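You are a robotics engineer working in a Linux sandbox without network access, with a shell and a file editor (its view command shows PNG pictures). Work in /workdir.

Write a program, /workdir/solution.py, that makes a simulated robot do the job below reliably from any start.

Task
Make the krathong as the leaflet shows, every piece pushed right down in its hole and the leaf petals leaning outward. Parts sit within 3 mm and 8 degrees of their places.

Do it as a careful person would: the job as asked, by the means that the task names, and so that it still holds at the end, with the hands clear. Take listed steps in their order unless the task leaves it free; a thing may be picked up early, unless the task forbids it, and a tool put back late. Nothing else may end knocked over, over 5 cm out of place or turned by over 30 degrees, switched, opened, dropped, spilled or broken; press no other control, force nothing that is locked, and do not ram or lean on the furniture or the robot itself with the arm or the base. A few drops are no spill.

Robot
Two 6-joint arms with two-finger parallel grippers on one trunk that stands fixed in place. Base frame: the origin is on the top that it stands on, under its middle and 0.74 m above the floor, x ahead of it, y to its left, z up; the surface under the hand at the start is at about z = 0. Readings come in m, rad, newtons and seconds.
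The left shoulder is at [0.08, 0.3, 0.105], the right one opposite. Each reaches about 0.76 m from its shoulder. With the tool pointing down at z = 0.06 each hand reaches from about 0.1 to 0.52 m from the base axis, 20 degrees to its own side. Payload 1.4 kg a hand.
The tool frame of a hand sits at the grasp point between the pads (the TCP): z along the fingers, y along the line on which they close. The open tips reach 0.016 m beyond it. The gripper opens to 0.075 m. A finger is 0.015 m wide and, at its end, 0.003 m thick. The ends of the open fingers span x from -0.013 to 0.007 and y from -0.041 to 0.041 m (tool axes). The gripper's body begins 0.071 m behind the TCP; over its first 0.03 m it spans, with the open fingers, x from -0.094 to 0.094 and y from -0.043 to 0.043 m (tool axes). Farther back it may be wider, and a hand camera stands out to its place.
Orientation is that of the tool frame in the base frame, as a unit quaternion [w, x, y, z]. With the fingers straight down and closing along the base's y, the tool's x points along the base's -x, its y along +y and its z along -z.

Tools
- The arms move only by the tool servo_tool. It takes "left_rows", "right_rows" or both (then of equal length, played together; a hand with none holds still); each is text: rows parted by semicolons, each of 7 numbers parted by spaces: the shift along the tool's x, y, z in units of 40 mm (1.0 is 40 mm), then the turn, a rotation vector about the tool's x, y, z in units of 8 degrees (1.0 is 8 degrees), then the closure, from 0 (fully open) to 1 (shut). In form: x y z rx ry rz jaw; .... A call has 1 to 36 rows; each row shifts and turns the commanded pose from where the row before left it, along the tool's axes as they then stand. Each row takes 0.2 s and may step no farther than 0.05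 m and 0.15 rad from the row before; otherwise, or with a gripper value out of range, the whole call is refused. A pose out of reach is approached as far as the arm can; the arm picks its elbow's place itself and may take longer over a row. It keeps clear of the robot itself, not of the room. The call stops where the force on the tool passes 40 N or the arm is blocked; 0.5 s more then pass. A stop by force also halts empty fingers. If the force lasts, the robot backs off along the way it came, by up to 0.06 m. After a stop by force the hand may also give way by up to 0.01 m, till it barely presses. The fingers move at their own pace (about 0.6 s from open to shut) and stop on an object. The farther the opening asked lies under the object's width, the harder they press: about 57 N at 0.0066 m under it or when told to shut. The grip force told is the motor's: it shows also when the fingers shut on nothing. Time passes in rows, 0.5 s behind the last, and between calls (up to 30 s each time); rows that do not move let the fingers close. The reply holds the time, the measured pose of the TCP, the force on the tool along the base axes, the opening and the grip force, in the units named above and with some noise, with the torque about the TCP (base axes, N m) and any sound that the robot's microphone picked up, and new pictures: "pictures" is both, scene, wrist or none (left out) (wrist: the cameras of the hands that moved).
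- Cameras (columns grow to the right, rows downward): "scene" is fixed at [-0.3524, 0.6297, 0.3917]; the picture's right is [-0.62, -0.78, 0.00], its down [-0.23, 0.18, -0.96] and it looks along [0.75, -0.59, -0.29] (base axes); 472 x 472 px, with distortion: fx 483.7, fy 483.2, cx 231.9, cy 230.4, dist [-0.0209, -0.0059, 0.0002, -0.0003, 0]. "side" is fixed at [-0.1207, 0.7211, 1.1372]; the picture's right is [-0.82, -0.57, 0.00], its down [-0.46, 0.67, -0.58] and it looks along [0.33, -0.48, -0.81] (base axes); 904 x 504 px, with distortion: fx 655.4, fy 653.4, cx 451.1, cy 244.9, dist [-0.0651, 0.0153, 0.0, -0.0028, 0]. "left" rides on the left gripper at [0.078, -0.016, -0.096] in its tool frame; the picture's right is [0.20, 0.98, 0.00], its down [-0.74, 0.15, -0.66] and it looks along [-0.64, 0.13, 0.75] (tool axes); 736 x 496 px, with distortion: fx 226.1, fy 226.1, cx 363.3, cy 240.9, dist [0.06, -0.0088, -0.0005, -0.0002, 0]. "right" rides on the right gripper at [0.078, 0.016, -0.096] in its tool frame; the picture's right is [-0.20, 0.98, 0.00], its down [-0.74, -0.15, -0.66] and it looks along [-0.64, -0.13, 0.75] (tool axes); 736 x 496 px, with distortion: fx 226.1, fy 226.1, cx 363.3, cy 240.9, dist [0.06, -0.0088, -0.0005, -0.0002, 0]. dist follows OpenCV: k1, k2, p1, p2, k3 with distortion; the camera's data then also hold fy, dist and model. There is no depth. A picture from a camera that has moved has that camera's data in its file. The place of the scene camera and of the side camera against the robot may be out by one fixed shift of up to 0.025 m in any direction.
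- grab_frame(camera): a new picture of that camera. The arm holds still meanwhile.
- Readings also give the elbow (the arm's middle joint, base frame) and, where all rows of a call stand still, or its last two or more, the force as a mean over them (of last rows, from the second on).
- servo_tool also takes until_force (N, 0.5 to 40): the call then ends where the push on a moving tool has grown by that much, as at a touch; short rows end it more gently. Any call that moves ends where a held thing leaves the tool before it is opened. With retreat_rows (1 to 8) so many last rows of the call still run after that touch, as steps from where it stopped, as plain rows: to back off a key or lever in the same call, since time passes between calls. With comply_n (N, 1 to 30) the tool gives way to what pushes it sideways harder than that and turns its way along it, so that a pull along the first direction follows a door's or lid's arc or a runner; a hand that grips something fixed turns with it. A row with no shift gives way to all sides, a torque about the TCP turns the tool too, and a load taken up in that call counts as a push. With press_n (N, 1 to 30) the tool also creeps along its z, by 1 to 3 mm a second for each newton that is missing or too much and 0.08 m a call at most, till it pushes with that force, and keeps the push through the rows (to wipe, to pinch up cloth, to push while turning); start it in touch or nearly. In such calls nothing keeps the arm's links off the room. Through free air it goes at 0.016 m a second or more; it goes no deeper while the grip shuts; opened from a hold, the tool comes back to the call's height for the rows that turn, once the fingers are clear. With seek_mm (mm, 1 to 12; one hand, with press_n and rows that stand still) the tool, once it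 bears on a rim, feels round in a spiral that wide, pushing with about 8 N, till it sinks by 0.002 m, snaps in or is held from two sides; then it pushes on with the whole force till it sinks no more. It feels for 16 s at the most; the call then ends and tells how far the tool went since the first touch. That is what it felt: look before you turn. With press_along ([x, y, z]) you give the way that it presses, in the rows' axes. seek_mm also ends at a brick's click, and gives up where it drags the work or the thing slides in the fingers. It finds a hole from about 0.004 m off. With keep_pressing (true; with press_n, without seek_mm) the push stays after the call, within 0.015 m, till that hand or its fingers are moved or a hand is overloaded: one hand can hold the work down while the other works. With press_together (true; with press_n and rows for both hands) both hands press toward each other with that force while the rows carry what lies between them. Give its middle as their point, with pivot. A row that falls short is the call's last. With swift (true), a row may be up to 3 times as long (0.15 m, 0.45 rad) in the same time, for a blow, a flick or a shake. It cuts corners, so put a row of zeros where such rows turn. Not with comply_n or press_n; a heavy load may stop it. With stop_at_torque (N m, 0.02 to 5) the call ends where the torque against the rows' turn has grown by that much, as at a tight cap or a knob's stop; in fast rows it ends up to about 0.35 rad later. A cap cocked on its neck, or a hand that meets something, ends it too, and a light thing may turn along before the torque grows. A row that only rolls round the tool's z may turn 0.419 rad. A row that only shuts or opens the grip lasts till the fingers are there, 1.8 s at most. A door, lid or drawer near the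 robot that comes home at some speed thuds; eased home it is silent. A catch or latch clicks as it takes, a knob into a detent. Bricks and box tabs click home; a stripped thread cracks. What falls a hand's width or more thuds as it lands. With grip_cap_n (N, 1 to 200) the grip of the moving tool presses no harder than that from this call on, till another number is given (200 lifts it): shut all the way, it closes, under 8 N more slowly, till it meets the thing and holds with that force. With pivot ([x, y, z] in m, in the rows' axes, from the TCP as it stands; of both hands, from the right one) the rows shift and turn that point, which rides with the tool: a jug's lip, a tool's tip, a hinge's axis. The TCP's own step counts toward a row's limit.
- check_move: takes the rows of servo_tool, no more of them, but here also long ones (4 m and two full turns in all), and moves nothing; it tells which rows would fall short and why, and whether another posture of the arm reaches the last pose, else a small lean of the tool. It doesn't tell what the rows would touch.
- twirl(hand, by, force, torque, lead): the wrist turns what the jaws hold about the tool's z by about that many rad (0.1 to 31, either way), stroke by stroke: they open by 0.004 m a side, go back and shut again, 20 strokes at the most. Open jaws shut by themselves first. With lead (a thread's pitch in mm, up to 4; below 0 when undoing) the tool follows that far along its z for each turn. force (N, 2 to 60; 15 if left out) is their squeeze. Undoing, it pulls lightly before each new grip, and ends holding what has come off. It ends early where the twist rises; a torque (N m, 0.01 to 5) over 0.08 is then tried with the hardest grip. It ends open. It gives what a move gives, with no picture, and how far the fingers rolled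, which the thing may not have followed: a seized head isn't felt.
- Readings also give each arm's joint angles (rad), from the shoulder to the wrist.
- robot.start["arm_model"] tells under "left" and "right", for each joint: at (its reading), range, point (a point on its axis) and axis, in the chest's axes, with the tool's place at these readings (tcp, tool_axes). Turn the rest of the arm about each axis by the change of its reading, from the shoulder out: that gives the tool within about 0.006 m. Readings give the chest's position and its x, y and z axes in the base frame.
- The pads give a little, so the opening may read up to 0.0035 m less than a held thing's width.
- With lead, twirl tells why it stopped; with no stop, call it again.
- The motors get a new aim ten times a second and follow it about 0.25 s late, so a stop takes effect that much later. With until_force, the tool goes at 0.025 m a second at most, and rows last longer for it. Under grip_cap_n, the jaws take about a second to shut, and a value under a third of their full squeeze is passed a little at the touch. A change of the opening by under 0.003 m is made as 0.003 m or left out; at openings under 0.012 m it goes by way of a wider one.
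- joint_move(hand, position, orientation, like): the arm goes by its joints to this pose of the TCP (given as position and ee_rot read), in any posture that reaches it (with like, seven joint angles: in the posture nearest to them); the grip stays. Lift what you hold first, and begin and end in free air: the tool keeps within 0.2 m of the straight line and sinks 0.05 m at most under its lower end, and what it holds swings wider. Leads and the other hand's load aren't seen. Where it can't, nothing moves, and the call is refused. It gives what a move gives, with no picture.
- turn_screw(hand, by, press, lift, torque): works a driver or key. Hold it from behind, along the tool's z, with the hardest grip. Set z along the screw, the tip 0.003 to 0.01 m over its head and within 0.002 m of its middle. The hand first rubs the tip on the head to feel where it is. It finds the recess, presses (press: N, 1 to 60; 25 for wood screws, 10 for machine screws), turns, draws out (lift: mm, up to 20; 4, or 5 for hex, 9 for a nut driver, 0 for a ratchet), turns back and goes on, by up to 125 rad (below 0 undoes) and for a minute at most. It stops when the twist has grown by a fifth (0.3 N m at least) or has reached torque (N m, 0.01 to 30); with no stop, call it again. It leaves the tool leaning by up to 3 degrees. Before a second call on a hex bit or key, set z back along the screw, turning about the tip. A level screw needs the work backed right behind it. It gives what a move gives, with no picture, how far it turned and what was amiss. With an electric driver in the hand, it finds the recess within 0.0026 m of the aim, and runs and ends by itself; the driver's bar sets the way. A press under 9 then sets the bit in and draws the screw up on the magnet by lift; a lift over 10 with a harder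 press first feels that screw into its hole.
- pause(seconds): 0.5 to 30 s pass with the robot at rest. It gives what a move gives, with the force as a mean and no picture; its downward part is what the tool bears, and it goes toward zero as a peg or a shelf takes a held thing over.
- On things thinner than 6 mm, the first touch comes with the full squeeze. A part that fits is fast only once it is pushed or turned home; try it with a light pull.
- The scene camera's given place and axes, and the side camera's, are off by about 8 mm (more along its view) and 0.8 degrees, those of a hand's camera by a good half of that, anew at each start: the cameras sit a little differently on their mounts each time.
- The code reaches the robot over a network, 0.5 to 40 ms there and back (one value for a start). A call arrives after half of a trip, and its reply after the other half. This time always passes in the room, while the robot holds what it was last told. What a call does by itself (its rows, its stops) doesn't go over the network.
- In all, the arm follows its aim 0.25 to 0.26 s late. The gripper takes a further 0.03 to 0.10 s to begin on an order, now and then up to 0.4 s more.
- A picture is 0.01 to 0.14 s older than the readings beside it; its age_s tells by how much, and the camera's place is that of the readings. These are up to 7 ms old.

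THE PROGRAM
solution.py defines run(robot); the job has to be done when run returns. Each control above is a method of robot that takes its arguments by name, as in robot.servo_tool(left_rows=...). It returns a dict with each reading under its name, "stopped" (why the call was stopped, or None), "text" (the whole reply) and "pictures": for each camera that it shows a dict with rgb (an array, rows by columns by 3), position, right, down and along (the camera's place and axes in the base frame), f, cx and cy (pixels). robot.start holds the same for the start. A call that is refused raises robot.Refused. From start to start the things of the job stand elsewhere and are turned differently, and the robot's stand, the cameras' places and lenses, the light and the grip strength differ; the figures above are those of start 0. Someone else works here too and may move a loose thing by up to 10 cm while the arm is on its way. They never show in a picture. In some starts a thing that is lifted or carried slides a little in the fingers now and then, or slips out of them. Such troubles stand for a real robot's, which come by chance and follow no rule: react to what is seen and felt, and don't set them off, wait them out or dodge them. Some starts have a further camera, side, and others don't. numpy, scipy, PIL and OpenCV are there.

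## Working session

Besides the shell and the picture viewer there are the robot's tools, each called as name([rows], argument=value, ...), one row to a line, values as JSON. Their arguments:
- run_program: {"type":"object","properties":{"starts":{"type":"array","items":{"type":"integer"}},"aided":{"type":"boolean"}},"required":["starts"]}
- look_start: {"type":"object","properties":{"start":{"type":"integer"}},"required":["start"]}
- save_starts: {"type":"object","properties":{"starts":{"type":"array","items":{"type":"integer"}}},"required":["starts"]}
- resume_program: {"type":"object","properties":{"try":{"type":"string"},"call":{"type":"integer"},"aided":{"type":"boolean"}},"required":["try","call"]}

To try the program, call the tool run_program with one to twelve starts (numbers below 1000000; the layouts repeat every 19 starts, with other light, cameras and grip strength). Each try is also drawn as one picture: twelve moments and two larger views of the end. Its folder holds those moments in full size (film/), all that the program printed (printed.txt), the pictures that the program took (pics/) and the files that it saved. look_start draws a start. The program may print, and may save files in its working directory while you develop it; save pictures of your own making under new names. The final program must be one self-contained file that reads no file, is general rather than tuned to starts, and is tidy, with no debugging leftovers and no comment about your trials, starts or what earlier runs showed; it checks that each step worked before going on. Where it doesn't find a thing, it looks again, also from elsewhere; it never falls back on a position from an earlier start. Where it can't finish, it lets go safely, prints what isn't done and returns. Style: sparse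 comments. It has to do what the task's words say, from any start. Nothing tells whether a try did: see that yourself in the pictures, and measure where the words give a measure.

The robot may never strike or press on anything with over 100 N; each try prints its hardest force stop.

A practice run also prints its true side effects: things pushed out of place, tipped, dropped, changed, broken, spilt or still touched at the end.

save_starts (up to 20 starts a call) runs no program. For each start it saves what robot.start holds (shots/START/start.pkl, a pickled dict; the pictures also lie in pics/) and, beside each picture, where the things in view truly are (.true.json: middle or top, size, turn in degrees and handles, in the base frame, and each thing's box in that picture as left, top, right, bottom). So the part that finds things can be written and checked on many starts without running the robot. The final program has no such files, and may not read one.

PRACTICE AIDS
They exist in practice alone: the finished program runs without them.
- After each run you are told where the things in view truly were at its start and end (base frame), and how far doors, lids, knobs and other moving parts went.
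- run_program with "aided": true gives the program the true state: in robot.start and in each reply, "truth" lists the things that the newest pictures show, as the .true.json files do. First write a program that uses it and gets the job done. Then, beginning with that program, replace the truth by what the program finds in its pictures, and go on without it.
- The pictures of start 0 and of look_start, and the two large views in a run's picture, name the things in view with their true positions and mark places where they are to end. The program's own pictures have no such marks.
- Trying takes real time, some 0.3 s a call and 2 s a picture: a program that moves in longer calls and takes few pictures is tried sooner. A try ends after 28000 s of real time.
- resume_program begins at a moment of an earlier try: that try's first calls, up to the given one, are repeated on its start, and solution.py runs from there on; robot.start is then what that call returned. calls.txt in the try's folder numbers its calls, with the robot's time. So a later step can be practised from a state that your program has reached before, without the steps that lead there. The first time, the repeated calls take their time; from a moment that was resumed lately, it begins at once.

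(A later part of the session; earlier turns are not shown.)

```bash
cd /workdir; cat prog/a_kin.py prog/b_fit.py
```

```text
"""Makes the krathong: finds the pieces with the hand cameras and sets them into the base in the leaflet's order."""
import functools
import itertools
from collections import Counter
from types import SimpleNamespace

import cv2
import numpy as np
from scipy import ndimage, optimize
from scipy.spatial import ConvexHull, cKDTree
from scipy.spatial.distance import cdist
from scipy.spatial.transform import Rotation

MM = 0.001
DEG = np.pi / 180
EX, EY, EZ = np.eye(3)
SIDE = {'left': 1.0, 'right': -1.0}
RNG = np.random.default_rng(0)


class Setback(Exception):
    """A step did not work; the job looks again and goes on."""


# ---------------------------------------------------------------- poses, one or many at a time

def norm(v):
    return np.linalg.norm(v, axis=-1)


def unit(v):
    v = np.asarray(v, float)
    return v / (norm(v)[..., None] + 1e-12)


def rot(v):
    v = np.asarray(v, float)
    if v.ndim == 1:
        return cv2.Rodrigues(v)[0]
    return Rotation.from_rotvec(v.reshape(-1, 3)).as_matrix().reshape(v.shape + (3,))


def turn(axis, angle):
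    return rot(np.asarray(angle)[..., None] * axis)


def rotvec(R):
    return Rotation.from_matrix(R[..., :3, :3].reshape(-1, 3, 3)).as_rotvec().reshape(R.shape[:-2] + (3,))


def pose(R=np.eye(3), p=(0, 0, 0)):
    T = np.zeros(np.broadcast_shapes(np.shape(R)[:-2], np.shape(p)[:-1]) + (4, 4))
    T[..., :3, :3], T[..., :3, 3], T[..., 3, 3] = R, p, 1
    return T


def inv(T):
    R = T[..., :3, :3].swapaxes(-1, -2)
    return pose(R, -(R @ T[..., :3, 3:])[..., 0])


def apply(T, P):
    shift = T[..., None, :3, 3] if np.ndim(P) > 1 else T[..., :3, 3]
    return np.asarray(P) @ T[..., :3, :3].swapaxes(-1, -2) + shift


def twist(x):
    return pose(rot(x[..., 3:6]), x[..., :3])


def untwist(T):
    return np.concatenate([T[..., :3, 3], rotvec(T)], -1)


def shifted(T, d):
    return pose(T[..., :3, :3], T[..., :3, 3] + d)


def backed(T, d):
    return shifted(T, -d * T[..., :3, 2])


def frame(z, x):
    z = unit(z)
    x = unit(x - z * (x * z).sum(-1, keepdims=True))
    return np.stack(np.broadcast_arrays(x, np.cross(z, x), z), -1)


def polar(a, elevation=0.0):
    a, elevation = np.broadcast_arrays(a, elevation)
    return np.stack([np.cos(a) * np.cos(elevation), np.sin(a) * np.cos(elevation), np.sin(elevation)], -1)


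def wrap(a, period=2 * np.pi):
    return (a + period / 2) % period - period / 2


def heading(v):
    return np.arctan2(v[..., 1], v[..., 0])


def gap(A, B):
    return norm(A[..., :3, 3] - B[..., :3, 3]), norm(rotvec(inv(A) @ B))


def straight(A, B, step):
    """Poses along the line from A, which is left out, to B."""
    far, wide = gap(A, B)
    n = max(1, int(np.ceil(max(far, 0.15 * wide) / step)))
    return A @ twist(np.arange(1, n + 1)[:, None] / n * untwist(inv(A) @ B))


def along(a, b, step):
    n = max(1, int(round(norm(b - a) / step)))
    return a + (b - a) * ((np.arange(n) + 0.5) / n)[:, None]


# ---------------------------------------------------------------- kinematics

Q_LOW = np.array([-2.583, -1.535, 0.45, -1.535, 0.235, -2.059])
Q_HIGH = np.array([3.019, 2.059, 3.054, 1.535, 2.906, 2.059])
UPPER, FORE, FORE_UP, WRIST, HAND, CRANK = 0.264, 0.245, 0.06, 0.074, 0.1664, 0.044
SHOULDER_R, SHOULDER_Z = 0.02, 0.105
TOOL_AT_REST = np.array([[0, 0, 1.0], [0, 1, 0], [-1, 0, 0]])


def foot(hand):
    return np.array([0.06, 0.3 * SIDE[hand], 0.0])


def chain(hand, q):
    """The tool's pose, and the places of shoulder, elbow, the forearm's two ends and the wrist."""
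    s = SIDE[hand]
    R1 = turn(EZ, -s * q[..., 0])
    R3 = R1 @ turn(EY, q[..., 1] + q[..., 2] - np.pi / 2)
    R4 = R3 @ turn(EY, q[..., 3])
    R6 = R4 @ turn(EZ, s * (q[..., 4] - np.pi / 2)) @ turn(EX, -s * q[..., 5])
    shoulder = foot(hand) + R1 @ [SHOULDER_R, 0, SHOULDER_Z]
    elbow = shoulder + R1 @ turn(EY, q[..., 1]) @ [0, 0, UPPER]
    end = elbow + R3 @ [FORE, 0, FORE_UP]
    wrist = end + R4 @ [WRIST, 0, 0]
    tool = pose(R6 @ TOOL_AT_REST, wrist + R6 @ [HAND, 0, -CRANK])
    return tool, np.stack([shoulder, elbow, elbow + R3 @ [FORE_UP, 0, FORE_UP], end, wrist], -2)


def fk(hand, q):
    return chain(hand, q)[0]


def ik(hand, T):
    """Joint angles for tool poses; NaN where they are out of reach."""
    s = SIDE[hand]
    x, z = T[..., :3, 0], T[..., :3, 2]
    w = T[..., :3, 3] - CRANK * x - HAND * z - foot(hand)
    az = heading(w)
    c, n = np.cos(az), np.sin(az)
    pitch = np.arctan2(-z[..., 2], z[..., 0] * c + z[..., 1] * n)
    yaw = np.arcsin(np.clip(z[..., 1] * c - z[..., 0] * n, -1, 1))
    r = norm(w[..., :2]) - SHOULDER_R - WRIST * np.cos(pitch)
    h = w[..., 2] - SHOULDER_Z + WRIST * np.sin(pitch)
    fore, d = np.hypot(FORE, FORE_UP), np.hypot(r, h)
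    with np.errstate(invalid='ignore'):
        q2 = np.arctan2(r, h) - np.arccos((UPPER ** 2 + d ** 2 - fore ** 2) / (2 * UPPER * d))
        q3 = np.arccos((d ** 2 - UPPER ** 2 - fore ** 2) / (2 * UPPER * fore)) + np.arctan2(FORE_UP, FORE)
    up = polar(az, np.pi / 2 - pitch)
    q6 = -s * np.arctan2((x * np.cross(up, z)).sum(-1), -(x * up).sum(-1))
    return np.stack([-s * az, q2, q3, wrap(pitch - (q2 + q3 - np.pi / 2)), np.pi / 2 + s * yaw, q6], -1)


def slack(q):
    """How far the nearest joint is from its limit."""
    return np.nan_to_num(np.minimum(q - Q_LOW, Q_HIGH - q), nan=-1.0).min(-1)


# ---------------------------------------------------------------- shapes

BEVELS = unit([v for v in itertools.product((-1, 0, 1), repeat=3) if any(v)])


class Solid:
    """A convex body."""

    def __init__(self, points, colour=None):
        hull = ConvexHull(points)
        eq = hull.equations
        self.colour, self.points = colour, hull.points[hull.vertices]
        self.planes = eq[np.unique(np.round(eq, 5), axis=0, return_index=True)[1]]
        self.bounds = np.vstack([self.planes, np.c_[BEVELS, -(self.points @ BEVELS.T).max(0)]])
        self.centre = (self.points.min(0) + self.points.max(0)) / 2
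        self.radius = norm(self.points - self.centre).max()
        self.edges = [(*hull.points[np.delete(hull.simplices[i], k)], eq[i, :3], eq[j, :3])
                      for i, near in enumerate(hull.neighbors) for k, j in enumerate(near)
                      if i < j and eq[i, :3] @ eq[j, :3] < 0.9995]

    def distance(self, P):
        return (self.bounds[:, :3] @ P.T + self.bounds[:, 3:]).max(0)

    def crossed(self, eye, P, grow=0.0):
        """Whether the solid lies on the way from the eye to each point."""
        d = P - eye
        t = np.clip(d @ (self.centre - eye) / (d * d).sum(1), 0, 1)
        hit = norm(eye + t[:, None] * d - self.centre) < self.radius + grow
        if hit.any():
            a = self.planes[:, :3] @ eye + self.planes[:, 3] - grow
            b = d[hit] @ self.planes[:, :3].T
            t = -a / np.where(np.abs(b) < 1e-12, 1e-12, b)
            hit[hit] = np.where(b < 0, t, 0).max(1).clip(0) < np.where(b >= 0, t, 1).min(1).clip(None, 1)
        return hit


def box(low, high):
    return np.array(list(itertools.product(*zip(low, high))), float)


def ring(radius, z=0.0, n=16):
    return radius * polar(2 * np.pi * np.arange(n) / n) + z * EZ


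def lathe(profile, n=16):
    return np.vstack([ring(r, z, n) for r, z in profile])


class Shape:
    """Coloured solids, and marks: polygons on their faces, counter-clockwise about the face's normal."""

    def __init__(self, solids, marks=(), step=2.5 * MM):
        self.solids = solids
        self.points = np.vstack([solid.points for solid in solids])
        self.hull = Solid(box(self.points.min(0), self.points.max(0)))
        rows, colours, owner = [], [], []
        for solid in solids:
            for a, b, n1, n2 in solid.edges if solid.colour else ():
                for p in along(a, b, step):
                    rows.append([p, unit(b - a), n1, n2, n1 + n2])
                    colours.append(solid.colour)
                    owner.append(-1)
        for k, (corners, normal, colour) in enumerate(marks):
            for a, b in zip(corners, np.roll(corners, -1, 0)):
                for p in along(a, b, step):
                    rows.append([p, unit(b - a), normal, -normal, np.cross(b - a, normal)])
                    colours.append(colour)
                    owner.append(k)
        self.rows, self.colours, self.owner = np.array(rows).reshape(-1, 5, 3), np.array(colours), np.array(owner)

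    def distance(self, P):
        return np.min([solid.distance(P) for solid in self.solids], 0)

    def crossed(self, eye, P, grow=0.0):
        hit = self.hull.crossed(eye, P, grow)
        if hit.any():
            hit[hit] = np.any([solid.crossed(eye, P[hit], grow) for solid in self.solids], 0)
        return hit

    def outline(self, eye):
        """Points of the contour seen from the eye, with its direction, its outer side, colour and mark."""
        P, tangent, n1, n2, out = self.rows.transpose(1, 0, 2)
        ray = unit(eye - P)
        f1, f2 = (ray * n1).sum(1), (ray * n2).sum(1)
        k = np.flatnonzero(np.where(self.owner < 0, f1 * f2 < 0, f1 > 0.3))
        side = unit(np.cross(tangent[k], ray[k]))
        side *= np.sign((side * out[k]).sum(1))[:, None]
        free = ~self.crossed(eye, P[k] + np.where(self.owner[k, None] >= 0, 3 * MM * ray[k], 0.3 * MM * side))
        for solid in self.solids:
            same = self.colours[k] == solid.colour
            if same.any():
                free[same] &= ~solid.crossed(eye, (P[k] + 0.8 * MM * side - 0.1 * ray[k])[same])
        k = k[free]
        return P[k], tangent[k], side[free], self.colours[k], self.owner[k]


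class Node:
    """A pose under estimation, with what is known of it beforehand. Without a spread it is fixed."""

    def __init__(self, T, spread=None, parent=None):
        self.parent, self.cover = parent, np.zeros((6, 6))
        self.reset(T, spread)

    def reset(self, T, spread=None):
        self.T, self.prior, self.info = T, T, None
        if spread is not None:
            sigma = np.concatenate([np.broadcast_to(s, 3) for s in spread])
            A = np.kron(np.eye(2), T[:3, :3])
            self.info = A.T @ np.diag(sigma ** -2.0) @ A

    def loosen(self, spread):
        """Takes the last fit as what is known, less sure by the spread."""
        self.reset(self.T, spread)
        self.info = np.linalg.inv(np.linalg.inv(self.info) + self.cover)

    def line(self):
        return [self] + (self.parent.line() if self.parent else [])

    def world(self):
        return self.parent.world() @ self.T if self.parent else self.T


class Thing:
    """A shape at a place."""

    def __init__(self, shape, T=np.eye(4), spread=None, parent=None):
        self.shape, self.node = shape, Node(T, spread, parent)

    @property
    def T(self):
        return self.node.world()

    def distance(self, P):
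        return self.shape.distance(apply(inv(self.T), P))

    def crossed(self, eye, P, grow=0.0):
        back = inv(self.T)
        return self.shape.crossed(apply(back, eye), apply(back, P), grow)


# ---------------------------------------------------------------- pictures, and fitting shapes to them

def camera_pose(picture):
    return pose(frame(picture['along'], picture['right']), picture['position'])


class Lens:
    def __init__(self, picture):
        self.f = np.array([picture['f'], picture.get('fy', picture['f'])], float)
        self.c = np.array([picture['cx'], picture['cy']]) - 0.5
        self.dist = np.array(picture.get('dist', np.zeros(5)), float)
        self.K = np.array([[self.f[0], 0, self.c[0]], [0, self.f[1], self.c[1]], [0, 0, 1]])
        self.size = np.array(picture['rgb'].shape[1::-1])

    def project(self, P):
        z = np.maximum(P[..., 2], MM)
        x, y = P[..., 0] / z, P[..., 1] / z
        k1, k2, p1, p2, k3 = self.dist
        r2 = np.minimum(x * x + y * y, 4.5)
        k = 1 + r2 * (k1 + r2 * (k2 + r2 * k3))
        u = x * k + 2 * p1 * x * y + p2 * (r2 + 2 * x * x)
        v = y * k + 2 * p2 * x * y + p1 * (r2 + 2 * y * y)
        return np.stack([u, v], -1) * self.f + self.c

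    def rays(self, uv):
        uv = np.asarray(uv, float)
        if not uv.size:
            return np.zeros((0, 3))
        stop = (cv2.TERM_CRITERIA_COUNT, 20, 0)
        xy = cv2.undistortPointsIter(uv.reshape(-1, 1, 2), self.K, self.dist, None, None, stop).reshape(uv.shape)
        return unit(np.concatenate([xy, np.ones_like(xy[..., :1])], -1))

    def covers(self, P, margin=3):
        uv = self.project(P)
        return (P[..., 2] > 0.02) & np.all((uv >= margin) & (uv <= self.size - 1 - margin), -1)


def sample(image, uv):
    flat = np.clip(uv, -99, 4000).astype(np.float32).reshape(-1, 2)
    grid = np.zeros((len(flat) // 1000 * 1000 + 1000, 2), np.float32)
    grid[:len(flat)] = flat
    out = cv2.remap(image, grid.reshape(-1, 1000, 2), None, cv2.INTER_LINEAR)
    return out.reshape((-1,) + image.shape[2:])[:len(flat)].reshape(uv.shape[:-1] + image.shape[2:])


TINTS = ['plain', 'hidden', 'green', 'orange', 'purple', 'yellow', 'red', 'white']


class View:
    """A picture from a hand's camera, with the pose of that hand and what was in the way."""

    def __init__(self, arm, rgb, others=()):
        self.arm, self.rgb, self.others = arm, rgb, list(others)
        self.q, self.width = arm.q, arm.width
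        self.renew()

    def renew(self, T=None, spread=(1.5 * MM, 0.25 * DEG)):
        self.node = Node(self.arm.tool(self.q) if T is None else T, spread)
        self.mount = self.arm.mount()
        self.blockers = [Thing(gripper(self.width), parent=self.node)] + self.others

    def camera(self):
        return self.node.world() @ self.mount

    def eye(self):
        return self.camera()[:3, 3]

    def pixel(self, P):
        return self.arm.lens.project(apply(inv(self.camera()), P))

    def colour(self, uv):
        return sample(self.rgb, uv) * self.arm.gains

    def tints(self):
        """For each pixel, which of TINTS it shows."""
        red, green, blue = np.moveaxis(cv2.GaussianBlur(self.rgb * self.arm.gains, (0, 0), 0.7) + 4, -1, 0)
        u, v = np.log(green / red), np.log(blue / red)
        rows, columns = np.mgrid[2:len(red):4, 2:len(red[0]):4]
        rays = self.ray(np.c_[columns.ravel(), rows.ravel()])
        free = self.sees(self.eye() + rays * np.minimum(self.eye()[2] / np.maximum(-rays[:, 2:], 1e-3), 0.6), grow=3 * MM)
        hidden = cv2.resize(np.uint8(~free).reshape(rows.shape), red.shape[::-1], interpolation=cv2.INTER_NEAREST) > 0
        tests = [hidden, (u > 0.06) & (v < 0.05), (v < -1.15) & (u < 0.17 * v - 0.16), (u < -0.35) & (v > u + 0.25),
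                 v < -1.2, (u < -0.45) & (v > u - 0.33), (v > -0.22) & (red > 70)]
        return np.uint8(np.select(tests, range(1, len(TINTS))))

    def unclaimed(self):
        return self.tints

    def claim(self, things):
        """Leaves only the tints that these things don't explain."""
        self.unclaimed = self.tints.copy()
        for thing in things:
            for solid in thing.shape.solids:
                local = apply(inv(self.camera()) @ thing.T, solid.points)
                if self.arm.lens.covers(local, -40).all():
                    corners = cv2.convexHull(np.int32(np.rint(self.arm.lens.project(local))))
                    cv2.fillConvexPoly(self.unclaimed, corners, TINTS.index('hidden'))
                    cv2.polylines(self.unclaimed, [corners], True, TINTS.index('hidden'), 2)

    def tint_at(self, P):
        local = apply(np.float32(inv(self.camera())), np.float32(P))
        uv = np.rint(self.arm.lens.project(local)).astype(int)
        inside = (local[:, 2] > 0.02) & np.all((uv >= 0) & (uv < self.arm.lens.size), 1)
        return np.where(inside, self.unclaimed[uv[:, 1] * inside, uv[:, 0] * inside], TINTS.index('hidden'))

    def ray(self, uv):
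        return self.arm.lens.rays(uv) @ self.camera()[:3, :3].T

    def sees(self, P, things=(), grow=MM):
        seen, eye = self.arm.lens.covers(apply(inv(self.camera()), P)), self.eye()
        for thing in itertools.chain(self.blockers, things):
            if seen.any():
                seen[seen] = ~thing.crossed(eye, P[seen], grow)
        return seen


# Mixes of red, green and blue that are higher inside a thing of this colour than around it,
# and the least step across its edge as a part of the brightness. A crease may step either way.
CUES = {'dark': ((-0.5, -0.5, 0), 0.10), 'light': ((0.5, 0.6, -0.4), 0.08), 'green': ((-1, 1.2, -0.2), 0.06),
        'white': ((-0.3, 0, 1), 0.08), 'orange': ((0.35, 0, -1), 0.08), 'purple': ((0.2, -1, 0.6), 0.08),
        'yellow': ((0.35, 0.35, -1), 0.08), 'red': ((0.75, -1, 0.2), 0.05), 'tan': ((0.3, -0.4, -0.5), 0.06),
        'pale': ((-0.75, 1, 0), 0.05), 'crease': ((0.2, 0.6, 0.2), 0.05)}


def find_edges(view, uv, normal, colours, reach):
    """The shift along each normal to the likeliest edge, and a weight for it."""
    s = np.arange(-reach - 2.5, reach + 2.75, 0.5)
    line = uv[:, None] + s[:, None] * normal[:, None]
    side = 0.6 * normal[:, None, ::-1] * [1, -1]
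    profile = (view.colour(line + side) + view.colour(line - side)) / 2
    mix = np.array([CUES[c][0] for c in colours])
    least = np.array([CUES[c][1] for c in colours])
    level = ndimage.maximum_filter1d(profile[..., :2].mean(-1), 9, axis=1) + 12
    fall = -7 * ndimage.gaussian_filter1d(np.einsum('nsc,nc->ns', profile, mix), 1.3, axis=1, order=1)
    fall = np.where((colours == 'crease')[:, None], np.abs(fall), fall)
    strength = fall / level / least[:, None]
    peak = (fall >= np.roll(fall, 1, 1)) & (fall >= np.roll(fall, -1, 1)) & (np.abs(s) <= reach + 0.5)
    merit = np.where(peak, np.sqrt(strength.clip(0)) * np.exp(-0.5 * (s / reach) ** 2), 0)
    i, k = np.arange(len(uv)), np.argmax(merit, 1).clip(1, len(s) - 2)
    a, b, c = fall[i, k - 1], fall[i, k], fall[i, k + 1]
    shift = s[k] + 0.25 * (a - c) / np.minimum(a - 2 * b + c, -1e-6)
    return shift.clip(-reach - 1, reach + 1), np.where(peak[i, k], (strength[i, k] - 0.8).clip(0, 1), 0)


def match(view, thing, others, reach):
    """Pairs the thing's contour with edges in the picture."""
    T = thing.T
    P, tangent, side, colours, marks = thing.shape.outline(apply(inv(T), view.eye()))
    k = view.sees(apply(T, P), [other for other in others if other is not thing])
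    if not k.any():
        return None
    P, tangent, side, colours, marks = P[k], tangent[k], side[k], colours[k], marks[k]
    uv = view.pixel(apply(T, P))
    normal = unit(view.pixel(apply(T, P + 1e-4 * tangent)) - uv)[:, ::-1] * [1, -1]
    normal *= np.sign(((view.pixel(apply(T, P + 1e-4 * side)) - uv) * normal).sum(1))[:, None]
    shift, weight = find_edges(view, uv, normal, colours, reach + ('orange' in colours))
    return SimpleNamespace(view=view, thing=thing, P=P, normal=normal, goal=(uv * normal).sum(1) + shift,
                           weight=weight, miss=shift, colours=colours, marks=marks, rough=1 + (colours == 'orange'))


def agreement(matches, thing, colours=None, view=None, within=1.2):
    """The part of a thing's contour that lies on an edge, and how many of its points were in sight."""
    hits = [(m.weight * (np.abs(m.miss) < within * m.rough))[np.isin(m.colours, colours or m.colours)]
            for m in matches if m.thing is thing and view in (None, m.view)]
    hits = np.concatenate(hits + [[]])
    return hits.sum() / max(len(hits), 1), len(hits)


def fit(views, things, others=(), reaches=(8, 5, 3, 2, 2), fixed=()):
    """Moves the free nodes till the things' contours lie on the pictures' edges."""
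    nodes = {n: None for item in [*views, *things] for n in item.node.line() if n.info is not None and n not in fixed}
    slot = {n: slice(6 * k, 6 * k + 6) for k, n in enumerate(nodes)}
    for reach in reaches:
        matches = [m for m in (match(view, thing, others, reach) for view in views for thing in things) if m]
        for scale in (0.8, 0.45, 0.3):
            H, g = np.zeros((6 * len(nodes),) * 2), np.zeros(6 * len(nodes))
            for m in matches:
                W = apply(m.thing.T, m.P)
                at = (m.view.pixel(W + 1e-5 * np.eye(4, 3)[:, None]) * m.normal).sum(-1)
                slope, m.miss = (at[:3] - at[3]).T / 1e-5, m.goal - at[3]
                J = np.zeros((len(W), len(g)))
                for sign, line in ((1, m.thing.node.line()), (-1, m.view.node.line())):
                    for n in line:
                        if n in slot:
                            T = n.world()
                            local = slope @ T[:3, :3]
                            J[:, slot[n]] += sign * np.hstack([local, np.cross(apply(inv(T), W), local)])
                w = m.weight / (1 + (m.miss / (scale * reach * m.rough)) ** 2) ** 2 / (0.3 * reach * m.rough) ** 2
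                H += J.T @ (J * w[:, None])
                g += J.T @ (w * m.miss)
            for n in nodes:
                H[slot[n], slot[n]] += n.info
                g[slot[n]] -= n.info @ untwist(inv(n.prior) @ n.T)
            step = np.linalg.solve(H, g)
            for n in nodes:
                n.T = n.T @ twist(step[slot[n]])
    cover = np.linalg.inv(H)
    for n in nodes:
        n.cover = cover[slot[n], slot[n]]
    return matches
```

```bash
cd /workdir; cat prog/c_model.py
```

```text
# ---------------------------------------------------------------- the gripper and the things of the job

# Cuts through a finger: z, x of its back, and y of its inner and outer face beyond half the opening.
FINGER = MM * np.array([[16, -4, 0, 3], [13, -8, 0, 3.5], [1, -17, 0.5, 5.5], [-8, -24, 1, 7.5], [-20, -33, 1.6, 11],
                        [-38, -53, 2.6, 17], [-54, -82, 3.5, 24], [-61, -94, 4, 24], [-70, -94, 4, 24]])
FINGER_FRONT = 6.5 * MM


@functools.lru_cache(None)
def gripper_at(half):
    solids = [Solid(box((-0.094, -0.045, -0.085), (0.005, 0.045, -0.07)))]
    for s in (-1, 1):
        for cuts in (FINGER[:4], FINGER[3:6], FINGER[5:]):
            solids.append(Solid([[x, s * (half + y), z] for z, back, *faces in cuts
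                                 for x in (back, FINGER_FRONT) for y in faces]))
    return Shape(solids)


def gripper(width):
    return gripper_at(round(width / 2, 4))


def finger_balls():
    balls, z = [], FINGER[0, 0] - 1.6 * MM
    while z > FINGER[-1, 0]:
        back, inner, outer = (np.interp(-z, -FINGER[:, 0], FINGER[:, k]) for k in (1, 2, 3))
        r = (outer - inner) / 2
        xs = np.linspace(back + r, FINGER_FRONT - r, int((FINGER_FRONT - back - 2 * r) / (1.5 * r + MM)) + 2)
        balls += [[x, inner + r, z, r + 0.05 * max(0, 5 * MM - z)] for x in xs]
        z -= 1.4 * r + 0.7 * MM
    return np.array(balls)


FINGER_BALLS = finger_balls()
BODY_BALLS = MM * np.array([[x, y, -79, 13] for x in range(-86, 0, 16) for y in range(-36, 37, 18)]
                           + [[-44, 0, z, 35] for z in range(-112, -180, -22)]
                           + [[x, -x / 5, -118, 10] for x in range(-5, 70, 12)] + [[88, -18, -110, 24]])


def hand_balls(hand, width, load=None):
    """Balls that fill a hand and its load, for one opening or many."""
    fixed = np.vstack([BODY_BALLS * [1, SIDE[hand], 1, 1]] + ([] if load is None else [load]))
    finger = FINGER_BALLS + np.multiply.outer(width, [[0, 0.5, 0, 0]])
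    return np.concatenate([finger, finger * [1, -1, 1, 1], np.broadcast_to(fixed, np.shape(width) + fixed.shape)], -2)


BASE_TOP, BASE_RADIUS, BASE_COLOUR = 40 * MM, 92 * MM, (150, 148, 112)


def circle_of(kind, radius, count, start=0.0):
    angles = start + 2 * np.pi * np.arange(count) / count
    return [(kind, pose(turn(EZ, a - np.pi / 2), radius * polar(a))) for a in angles]


# A hole's frame lies in the base's top, with its y pointing outward.
HOLES = (circle_of('marigold', 49 * MM, 3, np.pi / 3) + circle_of('amaranth', 54 * MM, 3)
         + circle_of('petal', 81 * MM, 9) + circle_of('candle', 0, 1) + circle_of('incense', 27 * MM, 3))
MOUTHS = {'marigold': ring(3.5 * MM, n=10), 'amaranth': ring(2.85 * MM, n=8), 'candle': ring(6.25 * MM),
          'incense': ring(2.15 * MM, n=8),
          'petal': MM * np.array([[10.25, -2.35, 0], [10.25, 2.35, 0], [-10.25, 2.35, 0], [-10.25, -2.35, 0]])}


@functools.lru_cache(None)
def base_shape(filled=()):
    marks = [(apply(T, MOUTHS[kind]), EZ, 'dark') for k, (kind, T) in enumerate(HOLES) if k not in filled]
    return Shape([Solid(lathe([(BASE_RADIUS, -BASE_TOP), (BASE_RADIUS, 0)], 36))], marks)


def mirrored(half):
    half = np.array(half, float)
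    return np.vstack([half, half[::-1] * [-1, 1, 1]])


# A piece's frame is that of its hole when it is right down. Parts are given in mm.
PETAL_LAYERS = [[(17, 3.4, 0.7), (16.9, 5, 12.3), (1.3, 15.8, 49.3)], [(9.5, 4.6, 0.8), (9.3, 6.6, 12.5), (0.5, 12.2, 30.3)],
                [(17.5, -3.7, 0.5), (16.5, 0.5, 25.4)], [(9.9, -4.7, 0.7), (8.8, -2, 17.3)]]
PARTS = {
    'petal': [('green', box((-10, -1.5, -16.4), (10, 1.5, 1))),
              ('green', mirrored([(23.2, -2.3, 0), (23.2, 2.3, 0), (23.4, 1, 27.5), (23.4, 4.9, 27.5),
                                  (2.3, 16.1, 64.2), (2.3, 18.3, 64.2)])),
              ('white', lathe([(2, -3.2), (3.6, -0.7), (2.9, 1.6), (0.4, 4.1)], 8) + [0, 19.1, 67.4])],
    'marigold': [('green', lathe([(3.1, -16), (3.1, 2)], 10)), ('green', lathe([(3.1, 0), (7.6, 5.5)], 10)),
                 ('orange', lathe([(7, 5), (16.6, 9.5), (18.8, 14.2), (17, 21.5), (9.8, 26.8), (3, 28.7)], 14))],
    'amaranth': [('green', lathe([(2.55, -16.2), (2.55, 2)], 10)), ('green', lathe([(2.55, -1.5), (6.2, 3.6)], 10)),
                 ('purple', lathe([(5.3, 2.3), (12.2, 9.1), (13.1, 13.6), (10.9, 20.3), (6.2, 25.8)], 12))],
    'candle': [('yellow', lathe([(6.4, -17), (6.4, 72.4)], 14)), ('white', lathe([(1, 72.4), (1, 81)], 6))],
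    'incense': [('red', lathe([(1.9, -17), (1.9, 7.7)], 8)), ('tan', lathe([(1.8, 7.7), (1.8, 105.4)], 8))]}


@functools.lru_cache(None)
def piece_shape(kind, squash=1.0):
    """A piece, narrowed along its x as in a grip."""
    scale, marks = MM * np.array([squash, 1, 1]), []
    for k, layer in enumerate(PETAL_LAYERS if kind == 'petal' else ()):
        corners = mirrored(layer)[::-1 if k < 2 else 1] * scale
        marks.append((corners, unit(np.cross(corners, np.roll(corners, -1, 0)).sum(0)), 'light'))
    return Shape([Solid(points * scale, colour) for colour, points in PARTS[kind]], marks)


BOARD, RACK_TOP = MM * np.array([137, 150, 8.5]), 28.5 * MM
# A rack's bars: place, length, the kind of each hole, and the holes' spacing.
RACKS = {'left': [(x * MM, 250 * MM, ['petal'] * 3, 85 * MM) for x in (-85, 0, 85)],
         'right': [(-85 * MM, 230 * MM, ['marigold'] * 3, 80 * MM), (0, 230 * MM, ['amaranth'] * 3, 80 * MM),
                   (85 * MM, 250 * MM, ['incense'] * 3 + ['candle'], 60 * MM)]}


def rack_holes(side):
    return [(kind, pose(turn(EZ, -np.pi / 2), (x, (k - (len(kinds) - 1) / 2) * spacing, RACK_TOP)))
            for x, _, kinds, spacing in RACKS[side] for k, kind in enumerate(kinds)]


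@functools.lru_cache(None)
def rack_shape(side):
    tops = [np.array([[1, 1, 0], [-1, 1, 0], [-1, -1, 0], [1, -1, 0]]) * [13 * MM, length / 2, 0] + [x, 0, RACK_TOP]
            for x, length, _, _ in RACKS[side]]
    solids = [Solid(box(-BOARD * [1, 1, 0], BOARD), 'pale')] + [Solid(np.vstack([top, top * [1, 1, 0]])) for top in tops]
    marks = [(top, EZ, 'light') for top in tops] + [(apply(T, MOUTHS[kind]), EZ, 'dark') for kind, T in rack_holes(side)]
    return Shape(solids, marks, 7 * MM)


class Holder(Thing):
    """The base or a rack."""

    def __init__(self, shape, holes, T, spread=None):
        super().__init__(shape, T, spread)
        self.holes = holes


def block(low, high, T=np.eye(4)):
    return Thing(Shape([Solid(box(low, high))]), T)


# The trunk's pole and foot, and the plates under the arms.
STAND = [Thing(Shape([Solid(lathe([(r, 0), (r, top)], 8) - 0.03 * EX)])) for r, top in ((0.025, 1), (0.055, 0.07))]
STAND += [block((0.025, y - 0.1, -0.01), (0.095, y + 0.1, 0.004)) for y in (-0.3, 0.3)]
```

```bash
cd /workdir; cat prog/d_rig.py
```

```text
# ---------------------------------------------------------------- the arms

OPEN = 75 * MM
ROOM, FAR = 10 * MM, 35 * MM
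PARK = np.array([0, -0.35, 1.6, 1.3, 1.57, 0])
SHAKE = 0.012 * np.array([1, 1, -1.4, 0.8, -1, 1])
# What the readings may be out by: joint zeros, the foot's pose, the camera's pose on the hand, and sag.
ERROR_SPREAD = np.r_[DEG * np.array([1, 1, 1, 4, 4, 2]), [12 * MM] * 3, [DEG] * 3, [6 * MM] * 3, [0.5 * DEG] * 3,
                     [0.3 * DEG] * 4]


class Arm:
    def __init__(self, hand, start):
        self.hand, self.error, self.held, self.site = hand, np.zeros(len(ERROR_SPREAD)), None, None
        self.gains = np.ones(3, np.float32)
        # Near its present posture: how a picture has corrected the pose, and how far the aim must lead the tool.
        self.drift, self.lead = np.eye(4), np.zeros(3)
        self.read(start)
        self.aim, self.asked = self.q, OPEN
        picture = start['pictures'][hand]
        self.lens = Lens(picture)
        self.given_mount = inv(fk(hand, self.q)) @ camera_pose(picture)

    def read(self, reply):
        angles = np.delete(reply[self.hand + '_joint angles'], 2)
        finer = ik(self.hand, pose(fk(self.hand, angles)[:3, :3], reply[self.hand + '_position']))
        self.q = finer if np.abs(finer - angles).max() < 0.01 else angles
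        self.width, self.squeeze = reply[self.hand + '_grip_width'], reply[self.hand + '_gripper_force']

    def offsets(self, q, error):
        fore = q[..., 1] + q[..., 2] - np.pi / 2
        sag = np.zeros(np.shape(q))
        sag[..., 1] = error[18] * np.sin(q[..., 1]) + error[19] * np.cos(fore)
        sag[..., 2] = error[20] * np.cos(fore)
        sag[..., 3] = error[21] * np.cos(fore + q[..., 3])
        return error[:6] + sag

    def stand(self, error):
        return self.drift @ pose(p=foot(self.hand)) @ twist(error[6:12]) @ pose(p=-foot(self.hand))

    def mount(self, error=None):
        return self.given_mount @ twist((self.error if error is None else error)[12:18])

    def tool(self, q=None, error=None):
        """Where the tool truly is at these readings."""
        q, error = self.q if q is None else q, self.error if error is None else error
        return self.stand(error) @ fk(self.hand, q + self.offsets(q, error))

    def joints(self, T):
        """The readings at which the tool truly is at these poses."""
        q = ik(self.hand, inv(self.stand(self.error)) @ T)
        return q - self.offsets(q - self.error[:6], self.error)

    def balls(self, q, width, load=None):
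        """Centres and radii of balls that fill the arm: the links first, then the hand and its load."""
        stand, local = self.stand(self.error), hand_balls(self.hand, width, load)
        tool, points = chain(self.hand, q + self.offsets(q, self.error))
        up = np.cross(points[:, 4] - points[:, 3], np.cross(EZ, points[:, 0] - foot(self.hand)))
        corner = points[:, 1] + 0.035 * unit(points[:, 2] - points[:, 1] + 0.2 * (points[:, 1] - points[:, 0]))
        links = np.concatenate([LINK_BLEND @ points, np.stack([corner, points[:, 4] + 0.055 * unit(up)], 1)], 1)
        centres = np.concatenate([links, apply(tool, local[..., :3])], 1)
        return apply(stand, centres), np.r_[LINK_RADII, hand_balls(self.hand, 0, load)[:, 3]]

    def blockers(self, joints=5):
        """The arm as it hides things from a camera, up to a joint or whole."""
        points = np.vstack([foot(self.hand), chain(self.hand, self.q + self.offsets(self.q, self.error))[1][:joints]])
        links = [Solid(np.vstack([a + 0.04 * BEVELS, b + 0.04 * BEVELS])) for a, b in zip(points, points[1:])]
        motor = Shape([Solid(lathe([(0.033, -0.08), (0.033, -0.2)], 8) - CRANK * EX),
                       Solid(box((0, -0.034, -0.122), (0.104, 0.01, -0.09)) * [1, SIDE[self.hand], 1])])
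        hand = [Thing(motor, self.tool()), Thing(gripper(self.width), self.tool())]
        return [Thing(Shape(links), self.stand(self.error))] + hand * (joints == 5)


def link_balls():
    ends = np.eye(5)
    blend = [(1 - s) * ends[a] + s * ends[a + 1] for a, count in enumerate((6, 2, 5, 2)) for s in np.arange(count) / count]
    return np.array(blend + [ends[4]]), MM * np.array([60] + [48] * 5 + [55] * 2 + [45] * 5 + [52] * 3 + [55, 48])


LINK_BLEND, LINK_RADII = link_balls()
LINKS = len(LINK_RADII)


class Balls:
    """An arm as an obstacle."""

    def __init__(self, centres, radii):
        self.centres, self.radii = centres, radii
        self.points = np.vstack([centres - radii[:, None], centres + radii[:, None]])

    def distance(self, P):
        return (cdist(P, self.centres) - self.radii).min(1)


def gaps(centres, radii, things):
    """The gap between each ball and the nearest thing or the table, up to FAR."""
    flat, r = centres.reshape(-1, 3), np.broadcast_to(radii, centres.shape[:-1]).ravel()
    out = np.minimum(flat[:, 2] - r, FAR)
    low = np.flatnonzero(flat[:, 2] - r < 0.15 + FAR)
    for thing in things:
        T = thing.T
        corners = apply(T, thing.shape.points)
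        a, b = corners.min(0), corners.max(0)
        near = low if b[2] < 0.15 else np.arange(len(flat))
        for k in (1, 0, 2):
            near = near[np.abs(flat[near, k] - (a[k] + b[k]) / 2) - r[near] < (b[k] - a[k]) / 2 + FAR]
        if len(near):
            out[near] = np.minimum(out[near], thing.shape.distance(apply(inv(T), flat[near])) - r[near])
    return out.reshape(centres.shape[:-1])


def rod_distance(P, a, b):
    t = (((P - a) * (b - a)).sum(-1) / ((b - a) ** 2).sum(-1)).clip(0, 1)
    return norm(P - a - t[..., None] * (b - a))


class Rig:
    """Moves the arms round what is known to be on the table."""

    def __init__(self, robot):
        self.robot = robot
        self.left, self.right = Arm('left', robot.start), Arm('right', robot.start)
        self.arms = (self.left, self.right)

    def other(self, arm):
        return self.right if arm is self.left else self.left

    def obstacles(self):
        raise NotImplementedError

    def load(self, arm):
        return None

    def as_obstacle(self, arm, q=None, width=None):
        centres, radii = arm.balls((arm.q if q is None else q)[None], arm.width if width is None else width,
                                   self.load(arm))
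        return Thing(Balls(centres[0], radii + 8 * MM))

    def room(self, arm, q, width, things, load=None, each=False):
        """The least gap between the arm, in each of these postures, and the things or the robot's own stand."""
        centres, radii = arm.balls(q, width, load)
        out = gaps(centres[:, 2:], radii[2:], things)
        hand, r = centres[:, LINKS:], radii[LINKS:]
        own = np.minimum(rod_distance(hand, foot(arm.hand), foot(arm.hand) + SHOULDER_Z * EZ) - 0.042,
                         rod_distance(hand, centres[:, :1], centres[:, 6:7]) - 0.045)
        out = np.minimum(out[:, LINKS - 2:], np.minimum(own - r, out[:, :LINKS - 2].min(1, keepdims=True)))
        return out if each else out.min(1)

    def rows(self, arm, path, width):
        T = fk(arm.hand, np.vstack([arm.aim, path]))
        steps = untwist(inv(T[:-1]) @ T[1:]) / np.repeat([40 * MM, 8 * DEG], 3)
        return ';'.join(' '.join('%.6f' % v for v in [*step, 1 - width / OPEN]) for step in steps)

    def play(self, arm, path, **options):
        for k in range(0, len(path), 36):
            part = np.array(path[k:k + 36])
            reply = self.robot.servo_tool(**{arm.hand + '_rows': self.rows(arm, part, arm.asked)}, **options)
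            for each in self.arms:
                each.read(reply)
            trouble = reply['stopped'] or next((v for key, v in reply.items() if 'out of reach' in key), None)
            arm.aim = arm.q if trouble else part[-1]
            if trouble:
                raise Setback(trouble)

    def grip(self, arm, width, **options):
        arm.asked = width
        self.play(arm, [arm.aim], **options)

    def slide(self, arm, T, step=8 * MM, shake=0.0, **options):
        """Goes along a straight line, bent only where a joint would pass its limit. Shaking undoes the joints' friction."""
        path = arm.joints(straight(arm.tool(arm.aim), shifted(T, arm.lead), step))
        if slack(path).min() < -0.15:
            raise Setback('out of reach')
        if shake:
            path = np.vstack([path] + [path[-1]] * 8)
            k = np.arange(len(path))[::-1, None]
            path = path + shake * SHAKE * (-1) ** k * np.minimum(k / 8, 1) * ((k <= 8) | (step < MM))
        self.play(arm, path.clip(Q_LOW, Q_HIGH), **options)

    def settle(self, arm, T, within=0.7 * MM, point=np.zeros(3), shake=1.0):
        """Corrects the aim till the readings put this point of the tool in its place."""
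        for gain in (0.8, 0.7, 0.5, 0.5, 0.5, 0.5):
            self.slide(arm, T, shake=shake)
            miss = apply(T, point) - apply(arm.tool(), point)
            if norm(miss * [1, 1, 0.6]) < within:
                break
            arm.lead = (arm.lead + gain * miss).clip(-12 * MM, 12 * MM)

    def raised(self, arm, q, rise):
        """A posture with the tool higher by so much, leaning outward as far as it has to."""
        T = arm.tool(q)
        axis = unit(np.cross(T[:3, 3] - foot(arm.hand), EZ))
        options = arm.joints(pose(turn(axis, DEG * np.arange(0, 60, 2)) @ T[:3, :3], T[:3, 3] + rise * EZ))
        fine = slack(options) > 0.01
        return options[np.argmax(fine)] if fine.any() else q

    def trace(self, arm, stops, width, things):
        """Postures at short steps through the stops, the way covered, and the room at each."""
        path = [stops[0][None]]
        for a, b in zip(stops, stops[1:]):
            n = int(np.abs(b - a) @ [0.45, 0.45, 0.35, 0.25, 0.2, 0.12] / (9 * MM)) + 1
            path.append(a + (b - a) * np.arange(1, n + 1)[:, None] / n)
        path = np.vstack(path)
        T = fk(arm.hand, path)
        far, wide = gap(T[:-1], T[1:])
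        way = np.r_[0, np.cumsum(np.maximum(far, 0.3 * wide))]
        return path, way, self.room(arm, path, width, things, self.load(arm))

    def route(self, arm, goal, things):
        """Rows to the goal that keep clear of the things; short ones where it is tight."""
        start, width = arm.aim, max(arm.asked, arm.width)
        ends = np.minimum(self.room(arm, np.array([start, goal]), width, things, self.load(arm)), ROOM) - 1.5 * MM
        best = None
        for attempt in range(70):
            rises = RNG.uniform(0.01, 0.07 if attempt < 8 else 0.2, 2)
            stops = [self.raised(arm, q, rise) for q, rise in zip((start, goal), rises)] if attempt else []
            if attempt > 20:
                middle = (stops[0] + stops[1]) / 2 + RNG.normal([0, -0.3, 0, 0, 0, 0], 0.3)
                stops.insert(1, middle.clip(Q_LOW + 0.02, Q_HIGH - 0.02))
            path, way, room = self.trace(arm, [start, *stops, goal], width, things)
            need = np.minimum(ROOM, np.minimum(ends[0] + 0.1 * way, ends[1] + 0.1 * (way[-1] - way)))
            if (room >= need).all():
                best = path, way, room
                break
        if best is None:
            return None
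        path, way, room = best
        pace = np.minimum(1.1 * ndimage.minimum_filter1d(room, 5), 12 * MM + 0.6 * (way[-1] - way)).clip(8 * MM, 38 * MM)
        ticks = np.r_[0, np.cumsum(np.diff(way) / pace[1:])]
        at = np.linspace(0, ticks[-1], int(ticks[-1]) + 2)[1:]
        return np.stack([np.interp(at, ticks, angles) for angles in path.T], -1)

    def travel(self, arm, goal, things=None, make_way=False):
        other = self.other(arm)
        things = self.obstacles() if things is None else things
        if make_way and self.apart(arm, goal, other, other.q, False) < 6 * ROOM:
            self.travel(other, PARK)
        arm.drift, arm.lead = np.eye(4), np.zeros(3)
        path = self.route(arm, goal, things + [self.as_obstacle(other)])
        if path is None and make_way:
            self.travel(other, PARK)
            path = self.route(arm, goal, things + [self.as_obstacle(other)])
        if path is None:
            raise Setback('no clear way for the %s arm' % arm.hand)
        self.play(arm, [*path, goal, goal])

    def apart(self, arm, q, other, other_q, meeting=True):
        """The gap between the arms; where the hands are meeting, that between them is left out."""
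        (a, ra), (b, rb) = arm.balls(q[None], OPEN), other.balls(other_q[None], OPEN)
        between = cdist(a[0], b[0]) - ra[:, None] - rb
        return min(between[:LINKS].min(), between[:, :LINKS].min()) if meeting else between.min()

    def look(self, arm):
        other = self.other(arm)
        for _ in range(3):
            picture = self.robot.grab_frame(camera=arm.hand)['pictures'][arm.hand]
            if gap(camera_pose(picture), fk(arm.hand, arm.q) @ arm.given_mount)[1] < 0.22 * DEG:
                break
            self.play(arm, [arm.aim])
        return View(arm, picture['rgb'], arm.blockers(3) + other.blockers())

    def viewpoints(self, arm, targets, distance, elevation, most=250, also=()):
        """Clear postures from which the hand's camera has one of the targets in its picture."""
        count, targets = 30000, np.atleast_2d(targets)
        targets = targets[RNG.integers(len(targets), size=count)]
        pitch, yaw, roll = RNG.uniform([0.2, -1, -2], [2.1, 1, 2], (count, 3)).T
        R = (turn(EZ, heading(targets - foot(arm.hand)) + RNG.normal(0, 0.3, count)) @ turn(EY, pitch)
             @ turn(EZ, yaw) @ turn(EX, roll) @ TOOL_AT_REST @ arm.mount()[:3, :3])
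        spot = np.c_[RNG.uniform([-0.9, -0.8], [0.9, 0.1], (count, 2)), np.ones(count)]
        ray = (R @ unit(spot)[..., None])[..., 0]
        k = np.abs(np.arcsin(-ray[:, 2]) / DEG - np.mean(elevation)) < np.ptp(elevation) / 2
        q = arm.joints(pose(R, targets - RNG.uniform(*distance, (count, 1)) * ray)[k] @ inv(arm.mount()))
        q = q[slack(q) > 0.04][:most]
        if not len(q):
            return q
        things = [*self.obstacles(), self.as_obstacle(self.other(arm)), *also]
        return q[self.room(arm, q, arm.asked, things, self.load(arm)) > ROOM + 2 * MM]

    def in_sight(self, arm, q, points, margin=15):
        """Which points the camera has in its picture, past its own fingers, in each posture."""
        local = apply(inv(arm.tool(q)), points)
        mount = arm.mount()
        seen = arm.lens.covers(apply(inv(mount), local), margin)
        seen[seen] = ~gripper(arm.asked).crossed(mount[:3, 3], local[seen], 3 * MM)
        return seen
```

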